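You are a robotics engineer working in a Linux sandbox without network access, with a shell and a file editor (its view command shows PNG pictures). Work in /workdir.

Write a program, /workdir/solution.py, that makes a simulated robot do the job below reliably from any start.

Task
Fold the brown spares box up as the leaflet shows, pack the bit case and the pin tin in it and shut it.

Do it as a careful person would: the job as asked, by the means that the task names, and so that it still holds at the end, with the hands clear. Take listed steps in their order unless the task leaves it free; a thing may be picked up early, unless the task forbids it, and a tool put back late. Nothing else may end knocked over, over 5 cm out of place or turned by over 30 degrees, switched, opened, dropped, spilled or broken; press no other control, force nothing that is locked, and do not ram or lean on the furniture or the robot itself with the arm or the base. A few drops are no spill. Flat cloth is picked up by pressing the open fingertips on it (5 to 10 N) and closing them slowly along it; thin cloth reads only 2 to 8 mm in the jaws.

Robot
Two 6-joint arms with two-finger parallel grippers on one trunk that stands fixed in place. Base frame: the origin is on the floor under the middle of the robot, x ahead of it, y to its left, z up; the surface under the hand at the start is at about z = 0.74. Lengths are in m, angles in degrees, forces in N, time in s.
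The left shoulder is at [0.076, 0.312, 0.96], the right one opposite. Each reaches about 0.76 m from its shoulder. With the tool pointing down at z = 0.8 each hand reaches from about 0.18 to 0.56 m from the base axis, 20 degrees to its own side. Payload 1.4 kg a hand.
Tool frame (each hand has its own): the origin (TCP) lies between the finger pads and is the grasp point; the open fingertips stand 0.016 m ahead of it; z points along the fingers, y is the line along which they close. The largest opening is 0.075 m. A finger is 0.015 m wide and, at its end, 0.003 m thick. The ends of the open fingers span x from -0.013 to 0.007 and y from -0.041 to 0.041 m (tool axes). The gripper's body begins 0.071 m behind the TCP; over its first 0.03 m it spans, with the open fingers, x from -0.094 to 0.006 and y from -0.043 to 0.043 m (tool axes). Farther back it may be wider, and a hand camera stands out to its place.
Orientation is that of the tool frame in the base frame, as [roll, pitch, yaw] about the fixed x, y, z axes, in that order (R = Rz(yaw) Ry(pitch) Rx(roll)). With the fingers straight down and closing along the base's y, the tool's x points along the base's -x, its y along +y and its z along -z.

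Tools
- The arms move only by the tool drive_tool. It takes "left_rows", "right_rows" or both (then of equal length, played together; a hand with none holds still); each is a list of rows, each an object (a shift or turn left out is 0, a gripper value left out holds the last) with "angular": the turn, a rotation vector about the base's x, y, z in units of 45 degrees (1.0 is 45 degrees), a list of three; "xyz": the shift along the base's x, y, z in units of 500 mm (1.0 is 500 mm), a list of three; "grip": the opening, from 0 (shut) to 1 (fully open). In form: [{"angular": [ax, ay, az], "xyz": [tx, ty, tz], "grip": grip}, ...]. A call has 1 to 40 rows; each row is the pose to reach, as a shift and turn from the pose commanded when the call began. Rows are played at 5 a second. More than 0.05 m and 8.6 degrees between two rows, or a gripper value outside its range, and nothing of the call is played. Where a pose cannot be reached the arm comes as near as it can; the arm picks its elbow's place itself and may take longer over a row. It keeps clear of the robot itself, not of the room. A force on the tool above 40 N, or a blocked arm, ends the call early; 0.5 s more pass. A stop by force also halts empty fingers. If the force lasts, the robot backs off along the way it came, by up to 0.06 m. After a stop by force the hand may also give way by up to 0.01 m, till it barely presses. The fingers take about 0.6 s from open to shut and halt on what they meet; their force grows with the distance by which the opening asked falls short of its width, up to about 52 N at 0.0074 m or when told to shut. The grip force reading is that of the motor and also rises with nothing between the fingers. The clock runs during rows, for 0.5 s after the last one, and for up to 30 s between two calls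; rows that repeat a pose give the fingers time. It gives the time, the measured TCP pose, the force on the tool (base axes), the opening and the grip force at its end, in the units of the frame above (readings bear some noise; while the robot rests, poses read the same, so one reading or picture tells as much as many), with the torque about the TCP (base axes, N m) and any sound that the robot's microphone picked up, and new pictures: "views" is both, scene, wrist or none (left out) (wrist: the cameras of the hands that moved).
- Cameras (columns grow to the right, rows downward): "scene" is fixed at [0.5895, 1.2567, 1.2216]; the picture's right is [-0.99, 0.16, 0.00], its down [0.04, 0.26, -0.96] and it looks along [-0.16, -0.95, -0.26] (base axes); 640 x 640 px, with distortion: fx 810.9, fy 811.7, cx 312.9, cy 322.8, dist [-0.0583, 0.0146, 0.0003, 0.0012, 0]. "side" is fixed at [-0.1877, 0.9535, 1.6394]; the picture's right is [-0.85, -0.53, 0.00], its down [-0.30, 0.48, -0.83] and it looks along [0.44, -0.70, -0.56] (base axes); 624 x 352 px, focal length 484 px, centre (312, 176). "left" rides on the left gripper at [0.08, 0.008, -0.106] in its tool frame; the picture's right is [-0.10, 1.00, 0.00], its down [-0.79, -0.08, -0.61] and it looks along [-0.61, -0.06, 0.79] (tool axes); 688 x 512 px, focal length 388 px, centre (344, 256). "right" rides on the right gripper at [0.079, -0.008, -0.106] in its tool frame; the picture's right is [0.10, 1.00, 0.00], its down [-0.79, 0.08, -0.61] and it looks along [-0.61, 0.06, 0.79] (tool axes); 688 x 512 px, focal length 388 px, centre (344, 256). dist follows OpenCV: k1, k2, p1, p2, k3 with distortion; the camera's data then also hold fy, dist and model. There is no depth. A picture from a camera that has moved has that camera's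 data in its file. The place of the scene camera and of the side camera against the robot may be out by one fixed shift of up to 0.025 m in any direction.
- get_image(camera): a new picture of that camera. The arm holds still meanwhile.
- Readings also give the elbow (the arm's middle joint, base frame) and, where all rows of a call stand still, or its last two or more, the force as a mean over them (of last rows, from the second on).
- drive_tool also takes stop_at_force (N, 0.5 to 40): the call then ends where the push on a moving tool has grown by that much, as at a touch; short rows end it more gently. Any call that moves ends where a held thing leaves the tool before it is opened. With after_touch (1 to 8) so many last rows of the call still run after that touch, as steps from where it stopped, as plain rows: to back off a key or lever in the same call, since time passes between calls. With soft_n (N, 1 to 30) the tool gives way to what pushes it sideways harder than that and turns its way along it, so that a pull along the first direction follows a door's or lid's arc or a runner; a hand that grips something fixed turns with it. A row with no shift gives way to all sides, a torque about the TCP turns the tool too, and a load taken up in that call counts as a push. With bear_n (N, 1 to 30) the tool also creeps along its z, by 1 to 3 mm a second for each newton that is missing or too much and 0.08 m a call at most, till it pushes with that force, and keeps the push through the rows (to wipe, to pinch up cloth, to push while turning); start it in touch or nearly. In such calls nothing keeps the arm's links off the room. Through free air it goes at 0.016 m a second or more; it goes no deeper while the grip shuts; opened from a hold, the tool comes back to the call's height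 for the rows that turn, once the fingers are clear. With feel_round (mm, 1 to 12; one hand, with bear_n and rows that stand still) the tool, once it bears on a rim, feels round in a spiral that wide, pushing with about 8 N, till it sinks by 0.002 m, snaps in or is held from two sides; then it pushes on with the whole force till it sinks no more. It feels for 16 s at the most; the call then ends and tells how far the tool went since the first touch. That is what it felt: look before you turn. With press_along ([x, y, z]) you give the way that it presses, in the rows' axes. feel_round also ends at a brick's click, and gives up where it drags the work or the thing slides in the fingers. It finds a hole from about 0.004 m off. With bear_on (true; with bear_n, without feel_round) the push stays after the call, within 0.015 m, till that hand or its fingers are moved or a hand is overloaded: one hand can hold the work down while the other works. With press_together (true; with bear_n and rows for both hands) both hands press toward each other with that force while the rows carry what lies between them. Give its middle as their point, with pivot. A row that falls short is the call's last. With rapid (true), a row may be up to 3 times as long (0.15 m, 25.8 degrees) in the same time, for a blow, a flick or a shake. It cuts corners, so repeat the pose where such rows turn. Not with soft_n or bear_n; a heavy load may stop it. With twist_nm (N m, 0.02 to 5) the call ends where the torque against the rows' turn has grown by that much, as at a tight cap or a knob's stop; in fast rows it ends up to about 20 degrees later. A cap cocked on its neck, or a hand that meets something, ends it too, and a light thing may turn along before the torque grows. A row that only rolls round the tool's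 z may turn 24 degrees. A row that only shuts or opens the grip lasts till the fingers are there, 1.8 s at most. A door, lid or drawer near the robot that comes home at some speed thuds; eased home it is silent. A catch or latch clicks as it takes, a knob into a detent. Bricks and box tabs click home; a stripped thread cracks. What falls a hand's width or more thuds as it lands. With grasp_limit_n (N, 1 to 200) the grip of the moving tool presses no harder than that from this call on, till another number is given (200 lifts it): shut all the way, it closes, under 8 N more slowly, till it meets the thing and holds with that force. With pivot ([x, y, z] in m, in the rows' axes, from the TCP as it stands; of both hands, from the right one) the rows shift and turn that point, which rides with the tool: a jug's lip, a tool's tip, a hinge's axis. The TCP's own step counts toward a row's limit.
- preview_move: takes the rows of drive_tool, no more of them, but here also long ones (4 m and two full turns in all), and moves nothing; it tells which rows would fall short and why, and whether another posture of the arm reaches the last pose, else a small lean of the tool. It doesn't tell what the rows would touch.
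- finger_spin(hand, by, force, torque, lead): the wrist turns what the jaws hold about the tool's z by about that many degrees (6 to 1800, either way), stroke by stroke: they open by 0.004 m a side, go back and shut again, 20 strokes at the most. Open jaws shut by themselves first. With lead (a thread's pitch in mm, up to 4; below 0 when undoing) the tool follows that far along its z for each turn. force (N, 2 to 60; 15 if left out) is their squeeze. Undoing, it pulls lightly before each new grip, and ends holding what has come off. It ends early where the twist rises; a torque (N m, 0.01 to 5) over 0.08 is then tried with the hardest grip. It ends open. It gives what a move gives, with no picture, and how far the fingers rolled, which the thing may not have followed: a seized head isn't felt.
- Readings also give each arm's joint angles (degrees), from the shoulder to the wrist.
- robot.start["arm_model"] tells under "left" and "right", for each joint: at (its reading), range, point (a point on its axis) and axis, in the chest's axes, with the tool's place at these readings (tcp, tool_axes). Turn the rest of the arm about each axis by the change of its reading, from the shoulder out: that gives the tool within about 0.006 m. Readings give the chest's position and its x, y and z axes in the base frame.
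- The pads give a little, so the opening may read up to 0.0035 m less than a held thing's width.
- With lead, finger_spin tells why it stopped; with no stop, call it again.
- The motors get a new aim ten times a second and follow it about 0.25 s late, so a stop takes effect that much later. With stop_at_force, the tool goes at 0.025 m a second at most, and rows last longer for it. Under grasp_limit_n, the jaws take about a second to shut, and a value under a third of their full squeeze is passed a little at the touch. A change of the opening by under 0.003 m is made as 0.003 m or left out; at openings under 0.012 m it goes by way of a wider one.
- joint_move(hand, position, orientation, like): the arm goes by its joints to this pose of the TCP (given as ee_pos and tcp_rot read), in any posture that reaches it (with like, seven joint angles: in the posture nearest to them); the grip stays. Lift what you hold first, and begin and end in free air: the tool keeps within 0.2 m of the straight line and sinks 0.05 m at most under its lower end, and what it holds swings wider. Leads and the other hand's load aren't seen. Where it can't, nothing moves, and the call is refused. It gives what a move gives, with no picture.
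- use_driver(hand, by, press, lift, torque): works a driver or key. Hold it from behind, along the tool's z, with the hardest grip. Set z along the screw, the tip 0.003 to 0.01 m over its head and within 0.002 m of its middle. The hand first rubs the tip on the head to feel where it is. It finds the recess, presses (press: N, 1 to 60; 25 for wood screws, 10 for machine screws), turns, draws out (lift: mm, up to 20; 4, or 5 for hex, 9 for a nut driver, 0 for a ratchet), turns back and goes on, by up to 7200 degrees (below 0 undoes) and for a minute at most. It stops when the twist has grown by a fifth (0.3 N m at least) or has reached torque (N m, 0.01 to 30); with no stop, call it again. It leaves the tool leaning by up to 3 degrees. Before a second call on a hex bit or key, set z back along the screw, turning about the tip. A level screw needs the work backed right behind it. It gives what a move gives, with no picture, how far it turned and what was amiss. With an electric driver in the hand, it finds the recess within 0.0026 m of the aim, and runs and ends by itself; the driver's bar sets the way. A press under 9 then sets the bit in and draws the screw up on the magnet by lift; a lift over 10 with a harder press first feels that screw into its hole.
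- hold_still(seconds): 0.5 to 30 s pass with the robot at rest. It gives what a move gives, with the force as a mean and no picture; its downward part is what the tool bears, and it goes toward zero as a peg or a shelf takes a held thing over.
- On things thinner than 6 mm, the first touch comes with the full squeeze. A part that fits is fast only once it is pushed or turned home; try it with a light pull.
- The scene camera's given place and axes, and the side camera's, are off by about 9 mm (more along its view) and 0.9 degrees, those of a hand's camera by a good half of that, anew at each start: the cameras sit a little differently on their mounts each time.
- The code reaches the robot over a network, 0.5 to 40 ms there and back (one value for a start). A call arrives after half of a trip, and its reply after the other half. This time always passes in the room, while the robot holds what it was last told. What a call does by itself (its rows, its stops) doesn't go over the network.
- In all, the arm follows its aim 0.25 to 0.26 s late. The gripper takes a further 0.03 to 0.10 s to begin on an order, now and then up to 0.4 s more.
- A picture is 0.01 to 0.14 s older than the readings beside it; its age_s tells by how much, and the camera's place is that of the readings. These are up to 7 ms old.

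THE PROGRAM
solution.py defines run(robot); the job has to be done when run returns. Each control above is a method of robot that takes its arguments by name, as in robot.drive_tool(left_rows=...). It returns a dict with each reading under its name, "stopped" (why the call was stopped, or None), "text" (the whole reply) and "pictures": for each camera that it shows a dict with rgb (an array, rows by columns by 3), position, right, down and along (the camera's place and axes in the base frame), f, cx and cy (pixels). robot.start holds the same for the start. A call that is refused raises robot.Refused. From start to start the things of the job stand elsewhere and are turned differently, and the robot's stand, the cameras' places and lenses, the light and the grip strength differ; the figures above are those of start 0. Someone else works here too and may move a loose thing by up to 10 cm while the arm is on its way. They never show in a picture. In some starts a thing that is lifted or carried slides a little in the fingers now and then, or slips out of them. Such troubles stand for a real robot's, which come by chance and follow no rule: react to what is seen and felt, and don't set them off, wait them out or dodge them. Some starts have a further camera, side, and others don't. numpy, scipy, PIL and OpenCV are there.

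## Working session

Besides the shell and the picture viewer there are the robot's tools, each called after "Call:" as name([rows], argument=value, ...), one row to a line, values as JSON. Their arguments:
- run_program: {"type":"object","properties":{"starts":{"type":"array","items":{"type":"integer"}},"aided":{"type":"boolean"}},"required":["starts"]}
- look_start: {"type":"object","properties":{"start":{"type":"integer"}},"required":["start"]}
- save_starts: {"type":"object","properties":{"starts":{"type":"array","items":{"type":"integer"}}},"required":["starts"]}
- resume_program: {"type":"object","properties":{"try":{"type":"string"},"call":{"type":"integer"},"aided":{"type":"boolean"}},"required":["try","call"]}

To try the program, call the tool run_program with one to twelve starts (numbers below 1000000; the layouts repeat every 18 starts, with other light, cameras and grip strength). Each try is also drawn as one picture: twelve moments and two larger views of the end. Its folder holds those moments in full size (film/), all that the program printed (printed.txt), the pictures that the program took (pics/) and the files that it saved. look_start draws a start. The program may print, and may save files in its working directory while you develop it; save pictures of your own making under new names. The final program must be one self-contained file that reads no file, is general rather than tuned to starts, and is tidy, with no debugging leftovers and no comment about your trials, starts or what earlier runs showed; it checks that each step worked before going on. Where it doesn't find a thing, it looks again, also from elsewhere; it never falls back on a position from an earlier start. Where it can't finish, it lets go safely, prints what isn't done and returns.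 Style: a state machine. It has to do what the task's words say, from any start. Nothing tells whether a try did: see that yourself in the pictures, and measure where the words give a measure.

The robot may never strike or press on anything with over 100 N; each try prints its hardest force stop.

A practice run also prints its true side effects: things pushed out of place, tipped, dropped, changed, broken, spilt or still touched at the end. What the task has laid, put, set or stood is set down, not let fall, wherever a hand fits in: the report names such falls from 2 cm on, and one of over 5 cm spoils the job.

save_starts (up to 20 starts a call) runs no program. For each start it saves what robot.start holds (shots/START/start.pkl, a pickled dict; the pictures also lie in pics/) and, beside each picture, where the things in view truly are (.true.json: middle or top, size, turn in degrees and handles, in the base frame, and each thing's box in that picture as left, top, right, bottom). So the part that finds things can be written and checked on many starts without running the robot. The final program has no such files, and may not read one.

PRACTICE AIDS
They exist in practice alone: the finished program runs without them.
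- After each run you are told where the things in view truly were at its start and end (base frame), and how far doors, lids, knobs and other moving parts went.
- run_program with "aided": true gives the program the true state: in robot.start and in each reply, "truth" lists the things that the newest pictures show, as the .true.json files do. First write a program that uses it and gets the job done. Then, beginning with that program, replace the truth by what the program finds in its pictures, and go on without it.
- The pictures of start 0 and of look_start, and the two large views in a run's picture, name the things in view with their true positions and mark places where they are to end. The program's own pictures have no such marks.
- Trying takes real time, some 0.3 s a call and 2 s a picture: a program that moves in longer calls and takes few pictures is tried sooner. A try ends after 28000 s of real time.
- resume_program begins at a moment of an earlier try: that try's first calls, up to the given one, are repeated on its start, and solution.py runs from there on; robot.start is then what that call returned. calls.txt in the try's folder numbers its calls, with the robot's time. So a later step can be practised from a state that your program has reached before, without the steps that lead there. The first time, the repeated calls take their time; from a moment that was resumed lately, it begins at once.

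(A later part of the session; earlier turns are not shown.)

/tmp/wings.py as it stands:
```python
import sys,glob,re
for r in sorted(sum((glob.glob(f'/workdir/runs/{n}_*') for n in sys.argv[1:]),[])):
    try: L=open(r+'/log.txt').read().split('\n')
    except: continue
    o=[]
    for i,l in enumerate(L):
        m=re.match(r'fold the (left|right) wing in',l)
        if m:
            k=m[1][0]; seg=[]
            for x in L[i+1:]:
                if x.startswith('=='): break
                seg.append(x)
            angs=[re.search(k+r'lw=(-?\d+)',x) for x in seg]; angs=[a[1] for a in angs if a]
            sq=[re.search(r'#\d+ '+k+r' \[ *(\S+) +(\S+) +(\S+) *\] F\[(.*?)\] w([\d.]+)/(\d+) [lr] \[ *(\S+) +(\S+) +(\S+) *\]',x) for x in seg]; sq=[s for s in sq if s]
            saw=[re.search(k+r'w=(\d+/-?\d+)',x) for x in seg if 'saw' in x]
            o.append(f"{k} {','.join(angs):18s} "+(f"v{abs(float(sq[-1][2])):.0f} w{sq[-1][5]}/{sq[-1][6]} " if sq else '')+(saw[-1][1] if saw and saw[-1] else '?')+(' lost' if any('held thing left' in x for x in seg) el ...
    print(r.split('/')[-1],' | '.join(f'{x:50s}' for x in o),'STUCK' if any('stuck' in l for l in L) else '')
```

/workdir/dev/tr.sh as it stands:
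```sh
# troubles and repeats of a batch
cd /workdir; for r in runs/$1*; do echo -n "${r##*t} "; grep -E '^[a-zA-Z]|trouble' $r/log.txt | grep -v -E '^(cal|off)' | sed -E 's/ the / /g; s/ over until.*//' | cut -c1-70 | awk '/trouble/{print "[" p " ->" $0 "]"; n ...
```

Call:
run_program(starts=[142,143,126,139,118,136,129,156], aided=true)

```text
start 142: the program ran to its end; ended at 993 s after 487 calls; force stops 1, the hardest at 40 N; side effects: none; picture: runs/118_start142/film.png
truly, at the start (base frame, m): brown spares box middle [0.354, -0.075, 0.741], turned -67.0 degrees; bit case middle [0.644, -0.127, 0.749], turned -88.0 degrees; brown spares box inside top [0.356, -0.075, 0.743], turned -67.0 degrees; pin tin middle [0.542, 0.185, 0.749], turned -17.0 degrees; brown spares box front wall middle [0.278, -0.108, 0.741], turned to -0.0 degrees (shut 90.0, open 0.0); brown spares box wall top middle [0.255, -0.117, 0.741], turned to -0.0 degrees (shut 90.0, open 0.0); brown spares box inner wall middle [0.232, -0.127, 0.741], turned to 0.0 degrees (shut 90.0, open 0.0); brown spares box right front ear middle [0.319, -0.213, 0.741], turned to -0.0 degrees (shut 90.0, open 0.0); brown spares box right side middle [0.398, -0.18, 0.741], turned to 0.0 degrees (shut 90.0, open 0.0); brown spares box left front ear middle [0.232, -0.004, 0.741], turned to -0.0 degrees (shut 90.0, open 0.0); brown spares box back wall middle [0.431, -0.043, 0.741], turned to -0.0 degrees (shut 90.0, open 0.0); brown spares box left side middle [0.311, 0.029, 0.741], turned to 0.0 degrees (shut 90.0, open 0.0); brown spares box right back ear middle [0.474, -0.148, 0.741], turned to 0.0 degrees (shut 90.0, open 0.0); brown spares box left back ear middle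 [0.387, 0.061, 0.741], turned to 0.0 degrees (shut 90.0, open 0.0); brown spares box lid middle [0.503, -0.013, 0.741], turned to -0.0 degrees (shut 90.0, open 0.0); brown spares box right lid wing middle [0.545, -0.107, 0.741], turned to 0.0 degrees (shut 90.0, open 0.0)
truly, at the end (base frame, m): brown spares box middle [0.341, 0.101, 0.741], turned -82.0 degrees; bit case middle [0.343, 0.066, 0.752], turned -175.0 degrees; brown spares box inside top [0.343, 0.102, 0.743], turned -82.0 degrees; pin tin middle [0.332, 0.136, 0.752], turned 9.0 degrees; brown spares box left front ear middle [0.274, 0.156, 0.763], turned to 89.6 degrees (shut 90.0, open 0.0); brown spares box lid flap middle [0.434, 0.115, 0.897], turned to 49.3 degrees (shut 90.0, open 0.0); brown spares box left side middle [0.328, 0.192, 0.763], turned to 90.8 degrees (shut 90.0, open 0.0); brown spares box wall top middle [0.283, 0.093, 0.785], turned to 77.4 degrees (shut 90.0, open 0.0); brown spares box left lid wing middle [0.412, 0.197, 0.833], turned to 99.5 degrees (shut 90.0, open 0.0); brown spares box inner wall middle [0.287, 0.094, 0.765], turned to 101.4 degrees (shut 90.0, open 0.0); brown spares box front wall middle [0.28, 0.093, 0.763], turned to 89.5 degrees (shut 90.0, open 0.0); brown spares box left back ear middle [0.389, 0.176, 0.763], turned to 90.5 degrees (shut 90.0, open 0.0); brown spares box right lid wing middle [0.437, 0.024, 0.833], turned to 78.9 degrees (shut 90.0, open 0.0); brown spares box lid middle [0.439, 0.115, 0.828], turned to 37.8 degrees (shut 90.0, open 0.0); brown spares box back wall middle [0.417, 0.112, 0.757], turned to 45.2 degrees (shut 90.0, open 0.0); brown spares box right back ear middle [0.407, 0.043, 0.763], turned to 92.3 degrees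 (shut 90.0, open 0.0)
truly, parts that move: brown spares box front wall turns from 90 (shut) to 0 (open) degrees: -0 at the start, -0 to 91.2 on the way, 89.5 at the end; brown spares box wall top turns from 90 (shut) to 0 (open) degrees: -0 at the start, -0 to 83.1 on the way, 77.4 at the end; brown spares box inner wall turns from 90 (shut) to 0 (open) degrees: 0 at the start, 0 to 109.4 on the way, 101.4 at the end; brown spares box right front ear turns from 90 (shut) to 0 (open) degrees: -0 at the start, -2.9 to 154.3 on the way, 89.5 at the end; brown spares box right side turns from 90 (shut) to 0 (open) degrees: 0 at the start, -0.1 to 135.8 on the way, 89.1 at the end; brown spares box left front ear turns from 90 (shut) to 0 (open) degrees: -0 at the start, -3.3 to 150.2 on the way, 89.6 at the end; brown spares box back wall turns from 90 (shut) to 0 (open) degrees: -0 at the start, -0.5 to 55 on the way, 45.2 at the end; brown spares box left side turns from 90 (shut) to 0 (open) degrees: 0 at the start, -0.1 to 136 on the way, 90.8 at the end
FLAT 10
calls 487 real 1342 troubles 5   #484 l [-56.1 100.2 116.3] F[0 0 0] w19.2/0  box[1 -2 -1]

start 143: the program ran to its end; ended at 800 s after 384 calls; force stops 0; side effects: none; picture: runs/118_start143/film.png
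truly, at the start (base frame, m): brown spares box middle [0.468, 0.057, 0.741], turned -62.0 degrees; bit case middle [0.561, -0.224, 0.749], turned 20.0 degrees; brown spares box inside top [0.47, 0.058, 0.743], turned -62.0 degrees; pin tin middle [0.419, 0.22, 0.749], turned 113.0 degrees; brown spares box left front ear middle [0.339, 0.116, 0.741], turned to -0.0 degrees (shut 90.0, open 0.0); box leaflet middle [0.624, -0.506, 0.873], turned -92.0 degrees; brown spares box left side middle [0.414, 0.157, 0.741], turned to 0.0 degrees (shut 90.0, open 0.0); brown spares box wall top middle [0.373, 0.006, 0.741], turned to -0.0 degrees (shut 90.0, open 0.0); brown spares box front wall middle [0.395, 0.018, 0.741], turned to -0.0 degrees (shut 90.0, open 0.0); brown spares box inner wall middle [0.351, -0.005, 0.741], turned to 0.0 degrees (shut 90.0, open 0.0); brown spares box left back ear middle [0.487, 0.196, 0.741], turned to 0.0 degrees (shut 90.0, open 0.0); brown spares box back wall middle [0.541, 0.097, 0.741], turned to -0.0 degrees (shut 90.0, open 0.0); brown spares box right front ear middle [0.447, -0.082, 0.741], turned to -0.0 degrees (shut 90.0, open 0.0); brown spares box left lid wing middle [0.564, 0.226, 0.741], turned to 0.0 degrees (shut 90.0, open 0.0); brown spares box right side middle [0.522, -0.042, 0.741], turned to 0.0 degrees (shut 90.0, open 0.0); brown spares box lid middle [0.61, 0.134, 0.741], turned to -0.0 degrees (shut 90.0, open 0.0)
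truly, at the end (base frame, m): brown spares box middle [0.335, 0.102, 0.741], turned -83.0 degrees; bit case middle [0.341, 0.069, 0.752], turned 8.0 degrees; pin tin middle [0.328, 0.141, 0.752], turned -173.0 degrees; brown spares box left side middle [0.323, 0.192, 0.763], turned to 90.9 degrees (shut 90.0, open 0.0); brown spares box left lid wing middle [0.329, 0.188, 0.766], turned to 93.2 degrees (shut 90.0, open 0.0); brown spares box wall top middle [0.277, 0.094, 0.785], turned to 76.5 degrees (shut 90.0, open 0.0); brown spares box left back ear middle [0.384, 0.175, 0.762], turned to 89.4 degrees (shut 90.0, open 0.0); brown spares box lid middle [0.342, 0.103, 0.782], turned to 95.5 degrees (shut 90.0, open 0.0); brown spares box inner wall middle [0.28, 0.095, 0.765], turned to 102.3 degrees (shut 90.0, open 0.0); brown spares box front wall middle [0.273, 0.094, 0.763], turned to 89.5 degrees (shut 90.0, open 0.0); brown spares box lid flap middle [0.285, 0.095, 0.762], turned to 84.1 degrees (shut 90.0, open 0.0); brown spares box back wall middle [0.397, 0.109, 0.763], turned to 87.3 degrees (shut 90.0, open 0.0); brown spares box right front ear middle [0.285, 0.03, 0.763], turned to 89.6 degrees (shut 90.0, open 0.0); brown spares box right lid wing middle [0.351, 0.016, 0.766], turned to 91.1 degrees (shut 90.0, open 0.0); brown spares box right back ear middle [0.401, 0.042, 0.763], turned to 89.3 degrees (shut 90.0, open 0.0); brown spares box right side middle [0.346, 0.011, 0.763], turned to 89.7 degrees (shut 90.0, open 0.0)
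truly, parts that move: brown spares box left front ear turns from 90 (shut) to 0 (open) degrees: -0 at the start, -4.7 to 153.3 on the way, 89.6 at the end; brown spares box left side turns from 90 (shut) to 0 (open) degrees: 0 at the start, -0.1 to 136.6 on the way, 90.9 at the end; brown spares box wall top turns from 90 (shut) to 0 (open) degrees: -0 at the start, -0 to 81.1 on the way, 76.5 at the end; brown spares box front wall turns from 90 (shut) to 0 (open) degrees: -0 at the start, -0 to 91.5 on the way, 89.5 at the end; brown spares box inner wall turns from 90 (shut) to 0 (open) degrees: 0 at the start, 0 to 110.2 on the way, 102.3 at the end; brown spares box left back ear turns from 90 (shut) to 0 (open) degrees: 0 at the start, -4.6 to 161 on the way, 89.4 at the end; brown spares box back wall turns from 90 (shut) to 0 (open) degrees: -0 at the start, -0.7 to 90.6 on the way, 87.3 at the end; brown spares box right front ear turns from 90 (shut) to 0 (open) degrees: -0 at the start, -5.5 to 154.5 on the way, 89.6 at the end
FLAT 10
calls 384 real 1077 troubles 1 The box is folded, packed and shut.

start 126: the program ran to its end; ended at 812 s after 379 calls; force stops 0; side effects: none; picture: runs/118_start126/film.png
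truly, at the start (base frame, m): brown spares box middle [0.333, 0.03, 0.741], turned -121.0 degrees; bit case middle [0.669, -0.234, 0.749], turned -85.0 degrees; brown spares box inside top [0.334, 0.029, 0.743], turned -121.0 degrees; pin tin middle [0.52, 0.149, 0.749], turned 22.0 degrees; brown spares box right back ear middle [0.347, -0.109, 0.741], turned to 0.0 degrees (shut 90.0, open 0.0); brown spares box right side middle [0.275, -0.067, 0.741], turned to 0.0 degrees (shut 90.0, open 0.0); brown spares box right lid wing middle [0.422, -0.142, 0.741], turned to 0.0 degrees (shut 90.0, open 0.0); brown spares box right front ear middle [0.202, -0.023, 0.741], turned to -0.0 degrees (shut 90.0, open 0.0); brown spares box back wall middle [0.405, -0.012, 0.741], turned to -0.0 degrees (shut 90.0, open 0.0); brown spares box lid middle [0.472, -0.052, 0.741], turned to -0.0 degrees (shut 90.0, open 0.0); brown spares box front wall middle [0.261, 0.073, 0.741], turned to -0.0 degrees (shut 90.0, open 0.0); brown spares box lid flap middle [0.535, -0.089, 0.741], turned to 0.0 degrees (shut 90.0, open 0.0); brown spares box wall top middle [0.24, 0.085, 0.741], turned to -0.0 degrees (shut 90.0, open 0.0); brown spares box inner wall middle [0.219, 0.098, 0.741], turned to 0.0 degrees (shut 90.0, open 0.0); brown spares box left back ear middle [0.462, 0.085, 0.741], turned to 0.0 degrees (shut 90.0, open 0.0); brown spares box left lid wing middle [0.526, 0.035, 0.741], turned to 0.0 degrees (shut 90.0, open 0.0)
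truly, at the end (base frame, m): brown spares box middle [0.345, 0.105, 0.741], turned -84.0 degrees; bit case middle [0.35, 0.071, 0.752], turned -174.0 degrees; brown spares box inside top [0.347, 0.106, 0.743], turned -84.0 degrees; brown spares box left side middle [0.335, 0.197, 0.763], turned to 89.6 degrees (shut 90.0, open 0.0); brown spares box left lid wing middle [0.341, 0.191, 0.767], turned to 96.8 degrees (shut 90.0, open 0.0); brown spares box wall top middle [0.287, 0.099, 0.785], turned to 77.4 degrees (shut 90.0, open 0.0); brown spares box left back ear middle [0.396, 0.179, 0.763], turned to 89.3 degrees (shut 90.0, open 0.0); brown spares box lid middle [0.352, 0.106, 0.783], turned to 94.6 degrees (shut 90.0, open 0.0); brown spares box inner wall middle [0.291, 0.1, 0.765], turned to 101.5 degrees (shut 90.0, open 0.0); brown spares box front wall middle [0.284, 0.099, 0.763], turned to 89.5 degrees (shut 90.0, open 0.0); brown spares box lid flap middle [0.295, 0.1, 0.764], turned to 85.0 degrees (shut 90.0, open 0.0); brown spares box back wall middle [0.407, 0.112, 0.763], turned to 87.2 degrees (shut 90.0, open 0.0); brown spares box right front ear middle [0.294, 0.035, 0.763], turned to 89.6 degrees (shut 90.0, open 0.0); brown spares box right lid wing middle [0.359, 0.021, 0.767], turned to 95.8 degrees (shut 90.0, open 0.0); brown spares box right back ear middle [0.41, 0.045, 0.763], turned to 89.3 degrees (shut 90.0, open 0.0); brown spares box right side middle [0.355, 0.014, 0.763], turned to 89.5 degrees (shut 90.0, open 0.0)
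truly, parts that move: brown spares box right back ear turns from 90 (shut) to 0 (open) degrees: 0 at the start, -6.5 to 161.8 on the way, 89.3 at the end; brown spares box right side turns from 90 (shut) to 0 (open) degrees: 0 at the start, -0.1 to 137.5 on the way, 89.5 at the end; brown spares box right lid wing turns from 90 (shut) to 0 (open) degrees: 0 at the start, 0 to 170.6 on the way, 95.8 at the end; brown spares box right front ear turns from 90 (shut) to 0 (open) degrees: -0 at the start, -6.5 to 155.9 on the way, 89.6 at the end; brown spares box back wall turns from 90 (shut) to 0 (open) degrees: -0 at the start, -0.6 to 90.6 on the way, 87.2 at the end; brown spares box lid turns from 90 (shut) to 0 (open) degrees: -0 at the start, -0.2 to 94.6 on the way, 94.6 at the end; brown spares box front wall turns from 90 (shut) to 0 (open) degrees: -0 at the start, -0 to 91.4 on the way, 89.5 at the end; brown spares box lid flap turns from 90 (shut) to 0 (open) degrees: 0 at the start, -5.5 to 109.2 on the way, 85 at the end
FLAT 7
calls 379 real 1080 troubles 0 The box is folded, packed and shut.

start 139: the program ran to its end; ended at 792 s after 370 calls; force stops 0; side effects: none; picture: runs/118_start139/film.png
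truly, at the start (base frame, m): brown spares box middle [0.371, 0.125, 0.741], turned -70.0 degrees; bit case middle [0.317, -0.242, 0.749], turned 148.0 degrees; brown spares box inside top [0.373, 0.125, 0.743], turned -70.0 degrees; pin tin middle [0.371, 0.335, 0.749], turned 25.0 degrees; brown spares box right front ear middle [0.33, -0.011, 0.741], turned to -0.0 degrees (shut 90.0, open 0.0); brown spares box inner wall middle [0.247, 0.079, 0.741], turned to 0.0 degrees (shut 90.0, open 0.0); brown spares box wall top middle [0.27, 0.087, 0.741], turned to -0.0 degrees (shut 90.0, open 0.0); brown spares box front wall middle [0.293, 0.096, 0.741], turned to -0.0 degrees (shut 90.0, open 0.0); brown spares box left side middle [0.332, 0.231, 0.741], turned to 0.0 degrees (shut 90.0, open 0.0); brown spares box left front ear middle [0.252, 0.201, 0.741], turned to -0.0 degrees (shut 90.0, open 0.0); brown spares box right side middle [0.41, 0.019, 0.741], turned to 0.0 degrees (shut 90.0, open 0.0); brown spares box left back ear middle [0.409, 0.259, 0.741], turned to 0.0 degrees (shut 90.0, open 0.0); brown spares box back wall middle [0.449, 0.154, 0.741], turned to -0.0 degrees (shut 90.0, open 0.0); brown spares box right back ear middle [0.488, 0.047, 0.741], turned to 0.0 degrees (shut 90.0, open 0.0); brown spares box left lid wing middle [0.489, 0.278, 0.741], turned to 0.0 degrees (shut 90.0, open 0.0); brown spares box lid middle [0.522, 0.181, 0.741], turned to -0.0 degrees (shut 90.0, open 0.0)
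truly, at the end (base frame, m): brown spares box middle [0.335, 0.105, 0.741], turned -83.0 degrees; bit case middle [0.344, 0.07, 0.752], turned -172.0 degrees; brown spares box inside top [0.337, 0.105, 0.743], turned -83.0 degrees; pin tin middle [0.334, 0.143, 0.752], turned 7.0 degrees; brown spares box left side middle [0.324, 0.196, 0.763], turned to 91.4 degrees (shut 90.0, open 0.0); brown spares box left lid wing middle [0.329, 0.19, 0.767], turned to 97.2 degrees (shut 90.0, open 0.0); brown spares box left front ear middle [0.269, 0.161, 0.762], turned to 89.6 degrees (shut 90.0, open 0.0); brown spares box wall top middle [0.277, 0.098, 0.785], turned to 77.1 degrees (shut 90.0, open 0.0); brown spares box left back ear middle [0.385, 0.179, 0.762], turned to 89.4 degrees (shut 90.0, open 0.0); brown spares box lid middle [0.342, 0.106, 0.783], turned to 94.5 degrees (shut 90.0, open 0.0); brown spares box inner wall middle [0.281, 0.099, 0.765], turned to 101.8 degrees (shut 90.0, open 0.0); brown spares box lid flap middle [0.285, 0.099, 0.764], turned to 85.1 degrees (shut 90.0, open 0.0); brown spares box front wall middle [0.274, 0.098, 0.763], turned to 89.5 degrees (shut 90.0, open 0.0); box leaflet middle [0.543, -0.431, 0.873], turned -92.0 degrees; brown spares box back wall middle [0.397, 0.113, 0.763], turned to 87.2 degrees (shut 90.0, open 0.0); brown spares box right lid wing middle [0.351, 0.02, 0.767], turned to 93.3 degrees (shut 90.0, open 0.0)
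truly, parts that move: brown spares box right front ear turns from 90 (shut) to 0 (open) degrees: -0 at the start, -5.3 to 155.5 on the way, 89.6 at the end; brown spares box inner wall turns from 90 (shut) to 0 (open) degrees: 0 at the start, 0 to 111 on the way, 101.8 at the end; brown spares box wall top turns from 90 (shut) to 0 (open) degrees: -0 at the start, -0 to 81.5 on the way, 77.1 at the end; brown spares box front wall turns from 90 (shut) to 0 (open) degrees: -0 at the start, -0 to 91.4 on the way, 89.5 at the end; brown spares box left side turns from 90 (shut) to 0 (open) degrees: 0 at the start, -0.1 to 135.9 on the way, 91.4 at the end; brown spares box left front ear turns from 90 (shut) to 0 (open) degrees: -0 at the start, -3.2 to 150 on the way, 89.6 at the end; brown spares box right side turns from 90 (shut) to 0 (open) degrees: 0 at the start, 0 to 137 on the way, 89.5 at the end; brown spares box left back ear turns from 90 (shut) to 0 (open) degrees: 0 at the start, -3.2 to 163 on the way, 89.4 at the end
FLAT 7
calls 370 real 1069 troubles 0 The box is folded, packed and shut.

start 118: the program ran to its end; ended at 851 s after 413 calls; force stops 0; side effects: none; picture: runs/118_start118/film.png
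truly, at the start (base frame, m): brown spares box middle [0.317, -0.077, 0.741], turned -65.0 degrees; bit case middle [0.457, -0.245, 0.749], turned -25.0 degrees; brown spares box inside top [0.319, -0.076, 0.743], turned -65.0 degrees; pin tin middle [0.342, 0.172, 0.749], turned 87.0 degrees; brown spares box left side middle [0.269, 0.026, 0.741], turned to 0.0 degrees (shut 90.0, open 0.0); brown spares box left back ear middle [0.344, 0.06, 0.741], turned to 0.0 degrees (shut 90.0, open 0.0); brown spares box left front ear middle [0.192, -0.01, 0.741], turned to -0.0 degrees (shut 90.0, open 0.0); brown spares box back wall middle [0.393, -0.042, 0.741], turned to -0.0 degrees (shut 90.0, open 0.0); brown spares box left lid wing middle [0.423, 0.085, 0.741], turned to 0.0 degrees (shut 90.0, open 0.0); brown spares box front wall middle [0.241, -0.112, 0.741], turned to -0.0 degrees (shut 90.0, open 0.0); brown spares box right front ear middle [0.287, -0.215, 0.741], turned to -0.0 degrees (shut 90.0, open 0.0); brown spares box wall top middle [0.219, -0.122, 0.741], turned to -0.0 degrees (shut 90.0, open 0.0); brown spares box right side middle [0.365, -0.18, 0.741], turned to 0.0 degrees (shut 90.0, open 0.0); brown spares box inner wall middle [0.197, -0.133, 0.741], turned to 0.0 degrees (shut 90.0, open 0.0); brown spares box lid middle [0.463, -0.009, 0.741], turned to -0.0 degrees (shut 90.0, open 0.0); brown spares box right back ear middle [0.439, -0.145, 0.741], turned to 0.0 degrees (shut 90.0, open 0.0)
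truly, at the end (base frame, m): brown spares box middle [0.349, 0.099, 0.741], turned -83.0 degrees; bit case middle [0.354, 0.068, 0.752], turned 6.0 degrees; brown spares box inside top [0.351, 0.1, 0.743], turned -83.0 degrees; pin tin middle [0.344, 0.139, 0.752], turned 7.0 degrees; brown spares box left side middle [0.338, 0.19, 0.763], turned to 91.5 degrees (shut 90.0, open 0.0); brown spares box left lid wing middle [0.344, 0.185, 0.766], turned to 97.2 degrees (shut 90.0, open 0.0); brown spares box left front ear middle [0.284, 0.156, 0.762], turned to 89.6 degrees (shut 90.0, open 0.0); brown spares box wall top middle [0.291, 0.093, 0.785], turned to 76.5 degrees (shut 90.0, open 0.0); brown spares box left back ear middle [0.399, 0.172, 0.762], turned to 89.4 degrees (shut 90.0, open 0.0); brown spares box lid middle [0.356, 0.1, 0.782], turned to 95.5 degrees (shut 90.0, open 0.0); brown spares box inner wall middle [0.295, 0.093, 0.765], turned to 102.3 degrees (shut 90.0, open 0.0); brown spares box front wall middle [0.288, 0.092, 0.763], turned to 89.5 degrees (shut 90.0, open 0.0); brown spares box lid flap middle [0.299, 0.094, 0.762], turned to 84.1 degrees (shut 90.0, open 0.0); box leaflet middle [0.493, -0.524, 0.873], turned -104.0 degrees; brown spares box back wall middle [0.411, 0.107, 0.763], turned to 87.3 degrees (shut 90.0, open 0.0); brown spares box right front ear middle [0.298, 0.029, 0.763], turned to 89.6 degrees (shut 90.0, open 0.0)
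truly, parts that move: brown spares box left side turns from 90 (shut) to 0 (open) degrees: 0 at the start, -0.1 to 134.9 on the way, 91.5 at the end; brown spares box left back ear turns from 90 (shut) to 0 (open) degrees: 0 at the start, -1.3 to 162.8 on the way, 89.4 at the end; brown spares box left front ear turns from 90 (shut) to 0 (open) degrees: -0 at the start, -1.3 to 151.3 on the way, 89.6 at the end; brown spares box back wall turns from 90 (shut) to 0 (open) degrees: -0 at the start, -0.7 to 90.6 on the way, 87.3 at the end; brown spares box left lid wing turns from 90 (shut) to 0 (open) degrees: 0 at the start, -0.3 to 172 on the way, 97.2 at the end; brown spares box front wall turns from 90 (shut) to 0 (open) degrees: -0 at the start, -0 to 91.2 on the way, 89.5 at the end; brown spares box right front ear turns from 90 (shut) to 0 (open) degrees: -0 at the start, -5.1 to 154.4 on the way, 89.6 at the end; brown spares box wall top turns from 90 (shut) to 0 (open) degrees: -0 at the start, -0 to 81.1 on the way, 76.5 at the end
FLAT 7
calls 413 real 1141 troubles 1 The box is folded, packed and shut.

start 136: the program ran to its end; ended at 817 s after 394 calls; force stops 0; side effects: none; picture: runs/118_start136/film.png
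truly, at the start (base frame, m): brown spares box middle [0.317, -0.077, 0.741], turned -65.0 degrees; bit case middle [0.457, -0.245, 0.749], turned -25.0 degrees; brown spares box inside top [0.319, -0.076, 0.743], turned -65.0 degrees; pin tin middle [0.342, 0.172, 0.749], turned 87.0 degrees; brown spares box right front ear middle [0.287, -0.215, 0.741], turned to -0.0 degrees (shut 90.0, open 0.0); brown spares box left back ear middle [0.344, 0.06, 0.741], turned to 0.0 degrees (shut 90.0, open 0.0); brown spares box right side middle [0.365, -0.18, 0.741], turned to 0.0 degrees (shut 90.0, open 0.0); brown spares box left side middle [0.269, 0.026, 0.741], turned to 0.0 degrees (shut 90.0, open 0.0); brown spares box left lid wing middle [0.423, 0.085, 0.741], turned to 0.0 degrees (shut 90.0, open 0.0); brown spares box front wall middle [0.241, -0.112, 0.741], turned to -0.0 degrees (shut 90.0, open 0.0); brown spares box wall top middle [0.219, -0.122, 0.741], turned to -0.0 degrees (shut 90.0, open 0.0); brown spares box right back ear middle [0.439, -0.145, 0.741], turned to 0.0 degrees (shut 90.0, open 0.0); brown spares box inner wall middle [0.197, -0.133, 0.741], turned to 0.0 degrees (shut 90.0, open 0.0); brown spares box back wall middle [0.393, -0.042, 0.741], turned to -0.0 degrees (shut 90.0, open 0.0); brown spares box left front ear middle [0.192, -0.01, 0.741], turned to -0.0 degrees (shut 90.0, open 0.0); brown spares box lid middle [0.463, -0.009, 0.741], turned to -0.0 degrees (shut 90.0, open 0.0)
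truly, at the end (base frame, m): brown spares box middle [0.349, 0.103, 0.741], turned -84.0 degrees; bit case middle [0.353, 0.066, 0.752], turned 7.0 degrees; brown spares box inside top [0.351, 0.103, 0.743], turned -84.0 degrees; pin tin middle [0.347, 0.141, 0.752], turned 6.0 degrees; brown spares box left side middle [0.34, 0.193, 0.763], turned to 91.3 degrees (shut 90.0, open 0.0); brown spares box left lid wing middle [0.345, 0.188, 0.766], turned to 97.5 degrees (shut 90.0, open 0.0); brown spares box wall top middle [0.291, 0.097, 0.785], turned to 76.7 degrees (shut 90.0, open 0.0); brown spares box left back ear middle [0.4, 0.175, 0.762], turned to 89.4 degrees (shut 90.0, open 0.0); brown spares box lid middle [0.356, 0.104, 0.782], turned to 95.0 degrees (shut 90.0, open 0.0); brown spares box inner wall middle [0.295, 0.097, 0.765], turned to 102.1 degrees (shut 90.0, open 0.0); brown spares box front wall middle [0.288, 0.096, 0.763], turned to 89.5 degrees (shut 90.0, open 0.0); brown spares box lid flap middle [0.299, 0.098, 0.763], turned to 84.6 degrees (shut 90.0, open 0.0); box leaflet middle [0.493, -0.525, 0.873], turned -105.0 degrees; brown spares box back wall middle [0.412, 0.11, 0.763], turned to 87.3 degrees (shut 90.0, open 0.0); brown spares box right lid wing middle [0.363, 0.019, 0.767], turned to 98.8 degrees (shut 90.0, open 0.0); brown spares box right back ear middle [0.414, 0.042, 0.763], turned to 89.8 degrees (shut 90.0, open 0.0)
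truly, parts that move: brown spares box right front ear turns from 90 (shut) to 0 (open) degrees: -0 at the start, -3.3 to 158.3 on the way, 89.6 at the end; brown spares box left back ear turns from 90 (shut) to 0 (open) degrees: 0 at the start, -1.1 to 162 on the way, 89.4 at the end; brown spares box right side turns from 90 (shut) to 0 (open) degrees: 0 at the start, -0.1 to 136 on the way, 89.6 at the end; brown spares box left side turns from 90 (shut) to 0 (open) degrees: 0 at the start, -0.1 to 134.8 on the way, 91.3 at the end; brown spares box left lid wing turns from 90 (shut) to 0 (open) degrees: 0 at the start, -1 to 172 on the way, 97.5 at the end; brown spares box front wall turns from 90 (shut) to 0 (open) degrees: -0 at the start, -0 to 91.2 on the way, 89.5 at the end; brown spares box wall top turns from 90 (shut) to 0 (open) degrees: -0 at the start, -0 to 80.6 on the way, 76.7 at the end; brown spares box right back ear turns from 90 (shut) to 0 (open) degrees: 0 at the start, -3.3 to 162.9 on the way, 89.8 at the end
FLAT 7
calls 394 real 1135 troubles 1 The box is folded, packed and shut.

start 129: the program ran to its end; ended at 766 s after 356 calls; force stops 0; side effects: none; picture: runs/118_start129/film.png
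truly, at the start (base frame, m): brown spares box middle [0.297, 0.082, 0.741], turned -94.0 degrees; bit case middle [0.298, -0.153, 0.749], turned -121.0 degrees; brown spares box inside top [0.299, 0.082, 0.743], turned -94.0 degrees; pin tin middle [0.485, 0.367, 0.749], turned 105.0 degrees; brown spares box right side middle [0.289, -0.031, 0.741], turned to 0.0 degrees (shut 90.0, open 0.0); brown spares box right front ear middle [0.204, -0.025, 0.741], turned to -0.0 degrees (shut 90.0, open 0.0); brown spares box right back ear middle [0.371, -0.037, 0.741], turned to 0.0 degrees (shut 90.0, open 0.0); brown spares box front wall middle [0.214, 0.088, 0.741], turned to -0.0 degrees (shut 90.0, open 0.0); brown spares box left side middle [0.305, 0.195, 0.741], turned to 0.0 degrees (shut 90.0, open 0.0); brown spares box wall top middle [0.189, 0.09, 0.741], turned to -0.0 degrees (shut 90.0, open 0.0); brown spares box left back ear middle [0.388, 0.189, 0.741], turned to 0.0 degrees (shut 90.0, open 0.0); brown spares box back wall middle [0.38, 0.076, 0.741], turned to -0.0 degrees (shut 90.0, open 0.0); brown spares box inner wall middle [0.165, 0.092, 0.741], turned to 0.0 degrees (shut 90.0, open 0.0); brown spares box left front ear middle [0.22, 0.201, 0.741], turned to -0.0 degrees (shut 90.0, open 0.0); brown spares box right lid wing middle [0.453, -0.032, 0.741], turned to 0.0 degrees (shut 90.0, open 0.0); brown spares box left lid wing middle [0.468, 0.173, 0.741], turned to 0.0 degrees (shut 90.0, open 0.0)
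truly, at the end (base frame, m): brown spares box middle [0.332, 0.103, 0.741], turned -84.0 degrees; bit case middle [0.339, 0.068, 0.752], turned -173.0 degrees; brown spares box inside top [0.334, 0.103, 0.743], turned -84.0 degrees; brown spares box left side middle [0.323, 0.194, 0.763], turned to 89.7 degrees (shut 90.0, open 0.0); brown spares box left lid wing middle [0.328, 0.188, 0.766], turned to 98.9 degrees (shut 90.0, open 0.0); brown spares box left front ear middle [0.267, 0.161, 0.763], turned to 89.6 degrees (shut 90.0, open 0.0); brown spares box wall top middle [0.274, 0.097, 0.785], turned to 76.5 degrees (shut 90.0, open 0.0); brown spares box left back ear middle [0.383, 0.176, 0.763], turned to 89.3 degrees (shut 90.0, open 0.0); brown spares box lid middle [0.339, 0.104, 0.782], turned to 95.2 degrees (shut 90.0, open 0.0); brown spares box inner wall middle [0.277, 0.098, 0.765], turned to 102.3 degrees (shut 90.0, open 0.0); brown spares box front wall middle [0.27, 0.097, 0.763], turned to 89.5 degrees (shut 90.0, open 0.0); brown spares box lid flap middle [0.282, 0.098, 0.762], turned to 84.4 degrees (shut 90.0, open 0.0); box leaflet middle [0.53, -0.413, 0.873], turned -95.0 degrees; brown spares box back wall middle [0.394, 0.109, 0.763], turned to 87.3 degrees (shut 90.0, open 0.0); brown spares box right lid wing middle [0.346, 0.019, 0.766], turned to 95.8 degrees (shut 90.0, open 0.0); brown spares box right back ear middle [0.397, 0.042, 0.763], turned to 89.8 degrees (shut 90.0, open 0.0)
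truly, parts that move: brown spares box right side turns from 90 (shut) to 0 (open) degrees: 0 at the start, 0 to 136.5 on the way, 89.6 at the end; brown spares box right front ear turns from 90 (shut) to 0 (open) degrees: -0 at the start, -4.4 to 157 on the way, 89.6 at the end; brown spares box right back ear turns from 90 (shut) to 0 (open) degrees: 0 at the start, -4.4 to 159.3 on the way, 89.8 at the end; brown spares box front wall turns from 90 (shut) to 0 (open) degrees: -0 at the start, -0 to 91.3 on the way, 89.5 at the end; brown spares box left side turns from 90 (shut) to 0 (open) degrees: 0 at the start, 0 to 136.3 on the way, 89.7 at the end; brown spares box wall top turns from 90 (shut) to 0 (open) degrees: -0 at the start, -0 to 83.4 on the way, 76.5 at the end; brown spares box left back ear turns from 90 (shut) to 0 (open) degrees: 0 at the start, -4 to 159.5 on the way, 89.3 at the end; brown spares box back wall turns from 90 (shut) to 0 (open) degrees: -0 at the start, -0.6 to 89.9 on the way, 87.3 at the end
FLAT 7
calls 356 real 1107 troubles 0 The box is folded, packed and shut.

start 156: the program ran to its end; ended at 793 s after 369 calls; force stops 0; side effects: none; picture: runs/118_start156/film.png
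truly, at the start (base frame, m): brown spares box middle [0.295, 0.058, 0.741], turned -96.0 degrees; bit case middle [0.466, -0.145, 0.749], turned 157.0 degrees; brown spares box inside top [0.297, 0.058, 0.743], turned -96.0 degrees; pin tin middle [0.35, 0.321, 0.749], turned 86.0 degrees; box leaflet middle [0.427, -0.421, 0.873], turned -83.0 degrees; brown spares box left side middle [0.307, 0.17, 0.741], turned to 0.0 degrees (shut 90.0, open 0.0); brown spares box left back ear middle [0.389, 0.162, 0.741], turned to 0.0 degrees (shut 90.0, open 0.0); brown spares box left front ear middle [0.222, 0.179, 0.741], turned to -0.0 degrees (shut 90.0, open 0.0); brown spares box left lid wing middle [0.469, 0.143, 0.741], turned to 0.0 degrees (shut 90.0, open 0.0); brown spares box back wall middle [0.378, 0.049, 0.741], turned to -0.0 degrees (shut 90.0, open 0.0); brown spares box front wall middle [0.212, 0.066, 0.741], turned to -0.0 degrees (shut 90.0, open 0.0); brown spares box wall top middle [0.188, 0.069, 0.741], turned to -0.0 degrees (shut 90.0, open 0.0); brown spares box inner wall middle [0.163, 0.072, 0.741], turned to 0.0 degrees (shut 90.0, open 0.0); brown spares box lid middle [0.456, 0.041, 0.741], turned to -0.0 degrees (shut 90.0, open 0.0); brown spares box lid flap middle [0.529, 0.034, 0.741], turned to 0.0 degrees (shut 90.0, open 0.0); brown spares box right side middle [0.284, -0.055, 0.741], turned to 0.0 degrees (shut 90.0, open 0.0)
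truly, at the end (base frame, m): brown spares box middle [0.337, 0.108, 0.741], turned -83.0 degrees; bit case middle [0.344, 0.071, 0.752], turned -172.0 degrees; brown spares box inside top [0.338, 0.109, 0.743], turned -83.0 degrees; pin tin middle [0.335, 0.144, 0.752], turned 6.0 degrees; box leaflet middle [0.427, -0.421, 0.873], turned -83.0 degrees; brown spares box left side middle [0.326, 0.2, 0.763], turned to 89.5 degrees (shut 90.0, open 0.0); brown spares box left lid wing middle [0.331, 0.193, 0.767], turned to 98.5 degrees (shut 90.0, open 0.0); brown spares box left front ear middle [0.271, 0.166, 0.763], turned to 89.5 degrees (shut 90.0, open 0.0); brown spares box wall top middle [0.279, 0.102, 0.785], turned to 78.0 degrees (shut 90.0, open 0.0); brown spares box left back ear middle [0.387, 0.182, 0.763], turned to 89.4 degrees (shut 90.0, open 0.0); brown spares box lid middle [0.343, 0.109, 0.782], turned to 94.3 degrees (shut 90.0, open 0.0); brown spares box inner wall middle [0.282, 0.102, 0.765], turned to 100.8 degrees (shut 90.0, open 0.0); brown spares box front wall middle [0.275, 0.101, 0.763], turned to 89.5 degrees (shut 90.0, open 0.0); brown spares box lid flap middle [0.287, 0.103, 0.763], turned to 85.4 degrees (shut 90.0, open 0.0); brown spares box back wall middle [0.399, 0.116, 0.763], turned to 87.8 degrees (shut 90.0, open 0.0); brown spares box right front ear middle [0.286, 0.038, 0.763], turned to 89.5 degrees (shut 90.0, open 0.0)
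truly, parts that move: brown spares box left side turns from 90 (shut) to 0 (open) degrees: 0 at the start, -0.1 to 136.4 on the way, 89.5 at the end; brown spares box left back ear turns from 90 (shut) to 0 (open) degrees: 0 at the start, -4.2 to 162.3 on the way, 89.4 at the end; brown spares box left front ear turns from 90 (shut) to 0 (open) degrees: -0 at the start, -4.2 to 150.9 on the way, 89.5 at the end; brown spares box left lid wing turns from 90 (shut) to 0 (open) degrees: 0 at the start, -1.3 to 172 on the way, 98.5 at the end; brown spares box back wall turns from 90 (shut) to 0 (open) degrees: -0 at the start, -0.8 to 90.6 on the way, 87.8 at the end; brown spares box front wall turns from 90 (shut) to 0 (open) degrees: -0 at the start, -0 to 91.3 on the way, 89.5 at the end; brown spares box wall top turns from 90 (shut) to 0 (open) degrees: -0 at the start, -0 to 86.7 on the way, 78 at the end; brown spares box inner wall turns from 90 (shut) to 0 (open) degrees: 0 at the start, 0 to 109.7 on the way, 100.8 at the end
FLAT 7
calls 369 real 1116 troubles 0 The box is folded, packed and shut.
```

```bash
cd /workdir; python3 /tmp/wings.py 118; sh dev/tr.sh 118 | cut -c1-220
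```

```text
118_start118 l 132,75,172,98      v59 w5.9/32 96/98             | r 128,66,172,101     v59 w7.0/2 103/101 lost       
118_start126 l 132,74,172,98      v58 w6.5/3 105/98             | r 132,74,171,97      v61 w6.8/2 102/97             
118_start129 l 133,75,172,100     v57 w7.2/2 104/100 lost       | r 133,75,171,97      v59 w7.2/2 95/97              
118_start136 l 133,75,172,98      v58 w6.5/2 105/98             | r 127,65,172,100     v56 w6.9/2 105/100 lost       
118_start139 l 132,74,172,98      v61 w5.9/11 94/98             | r 132,74,168,95      v62 w7.4/3 97/95              
118_start142 l 133,75,168,94      v55 w10.0/1 100/94            | r 131,74,139,80      v70 w10.3/3 91/80             STUCK
118_start143 l 132,74,167,94      v60 w8.8/2 98/94              | r 127,65,166,93      v59 w9.5/2 90/93              
118_start156 l 133,75,172,99      v54 w7.2/14 103/99 lost       | r 132,74,172,98      v62 w6.1/2 101/98             
118 [pack pin tin -> stopped in row 10 (left hand): force on tool changed by as ] 
126 
129 
136 [pack bit case -> bit case is not in jaws] 
139 
142 [put box in place -> stopped in row 21 (right hand): force on tool passed its li] [shut lid -> lid has stuck] [shut lid -> lid has stuck] [shut lid -> lid has stuck] [shut lid -> lid has stuck] 
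143 [pack pin tin -> pin tin is not in jaws] 
156 
```

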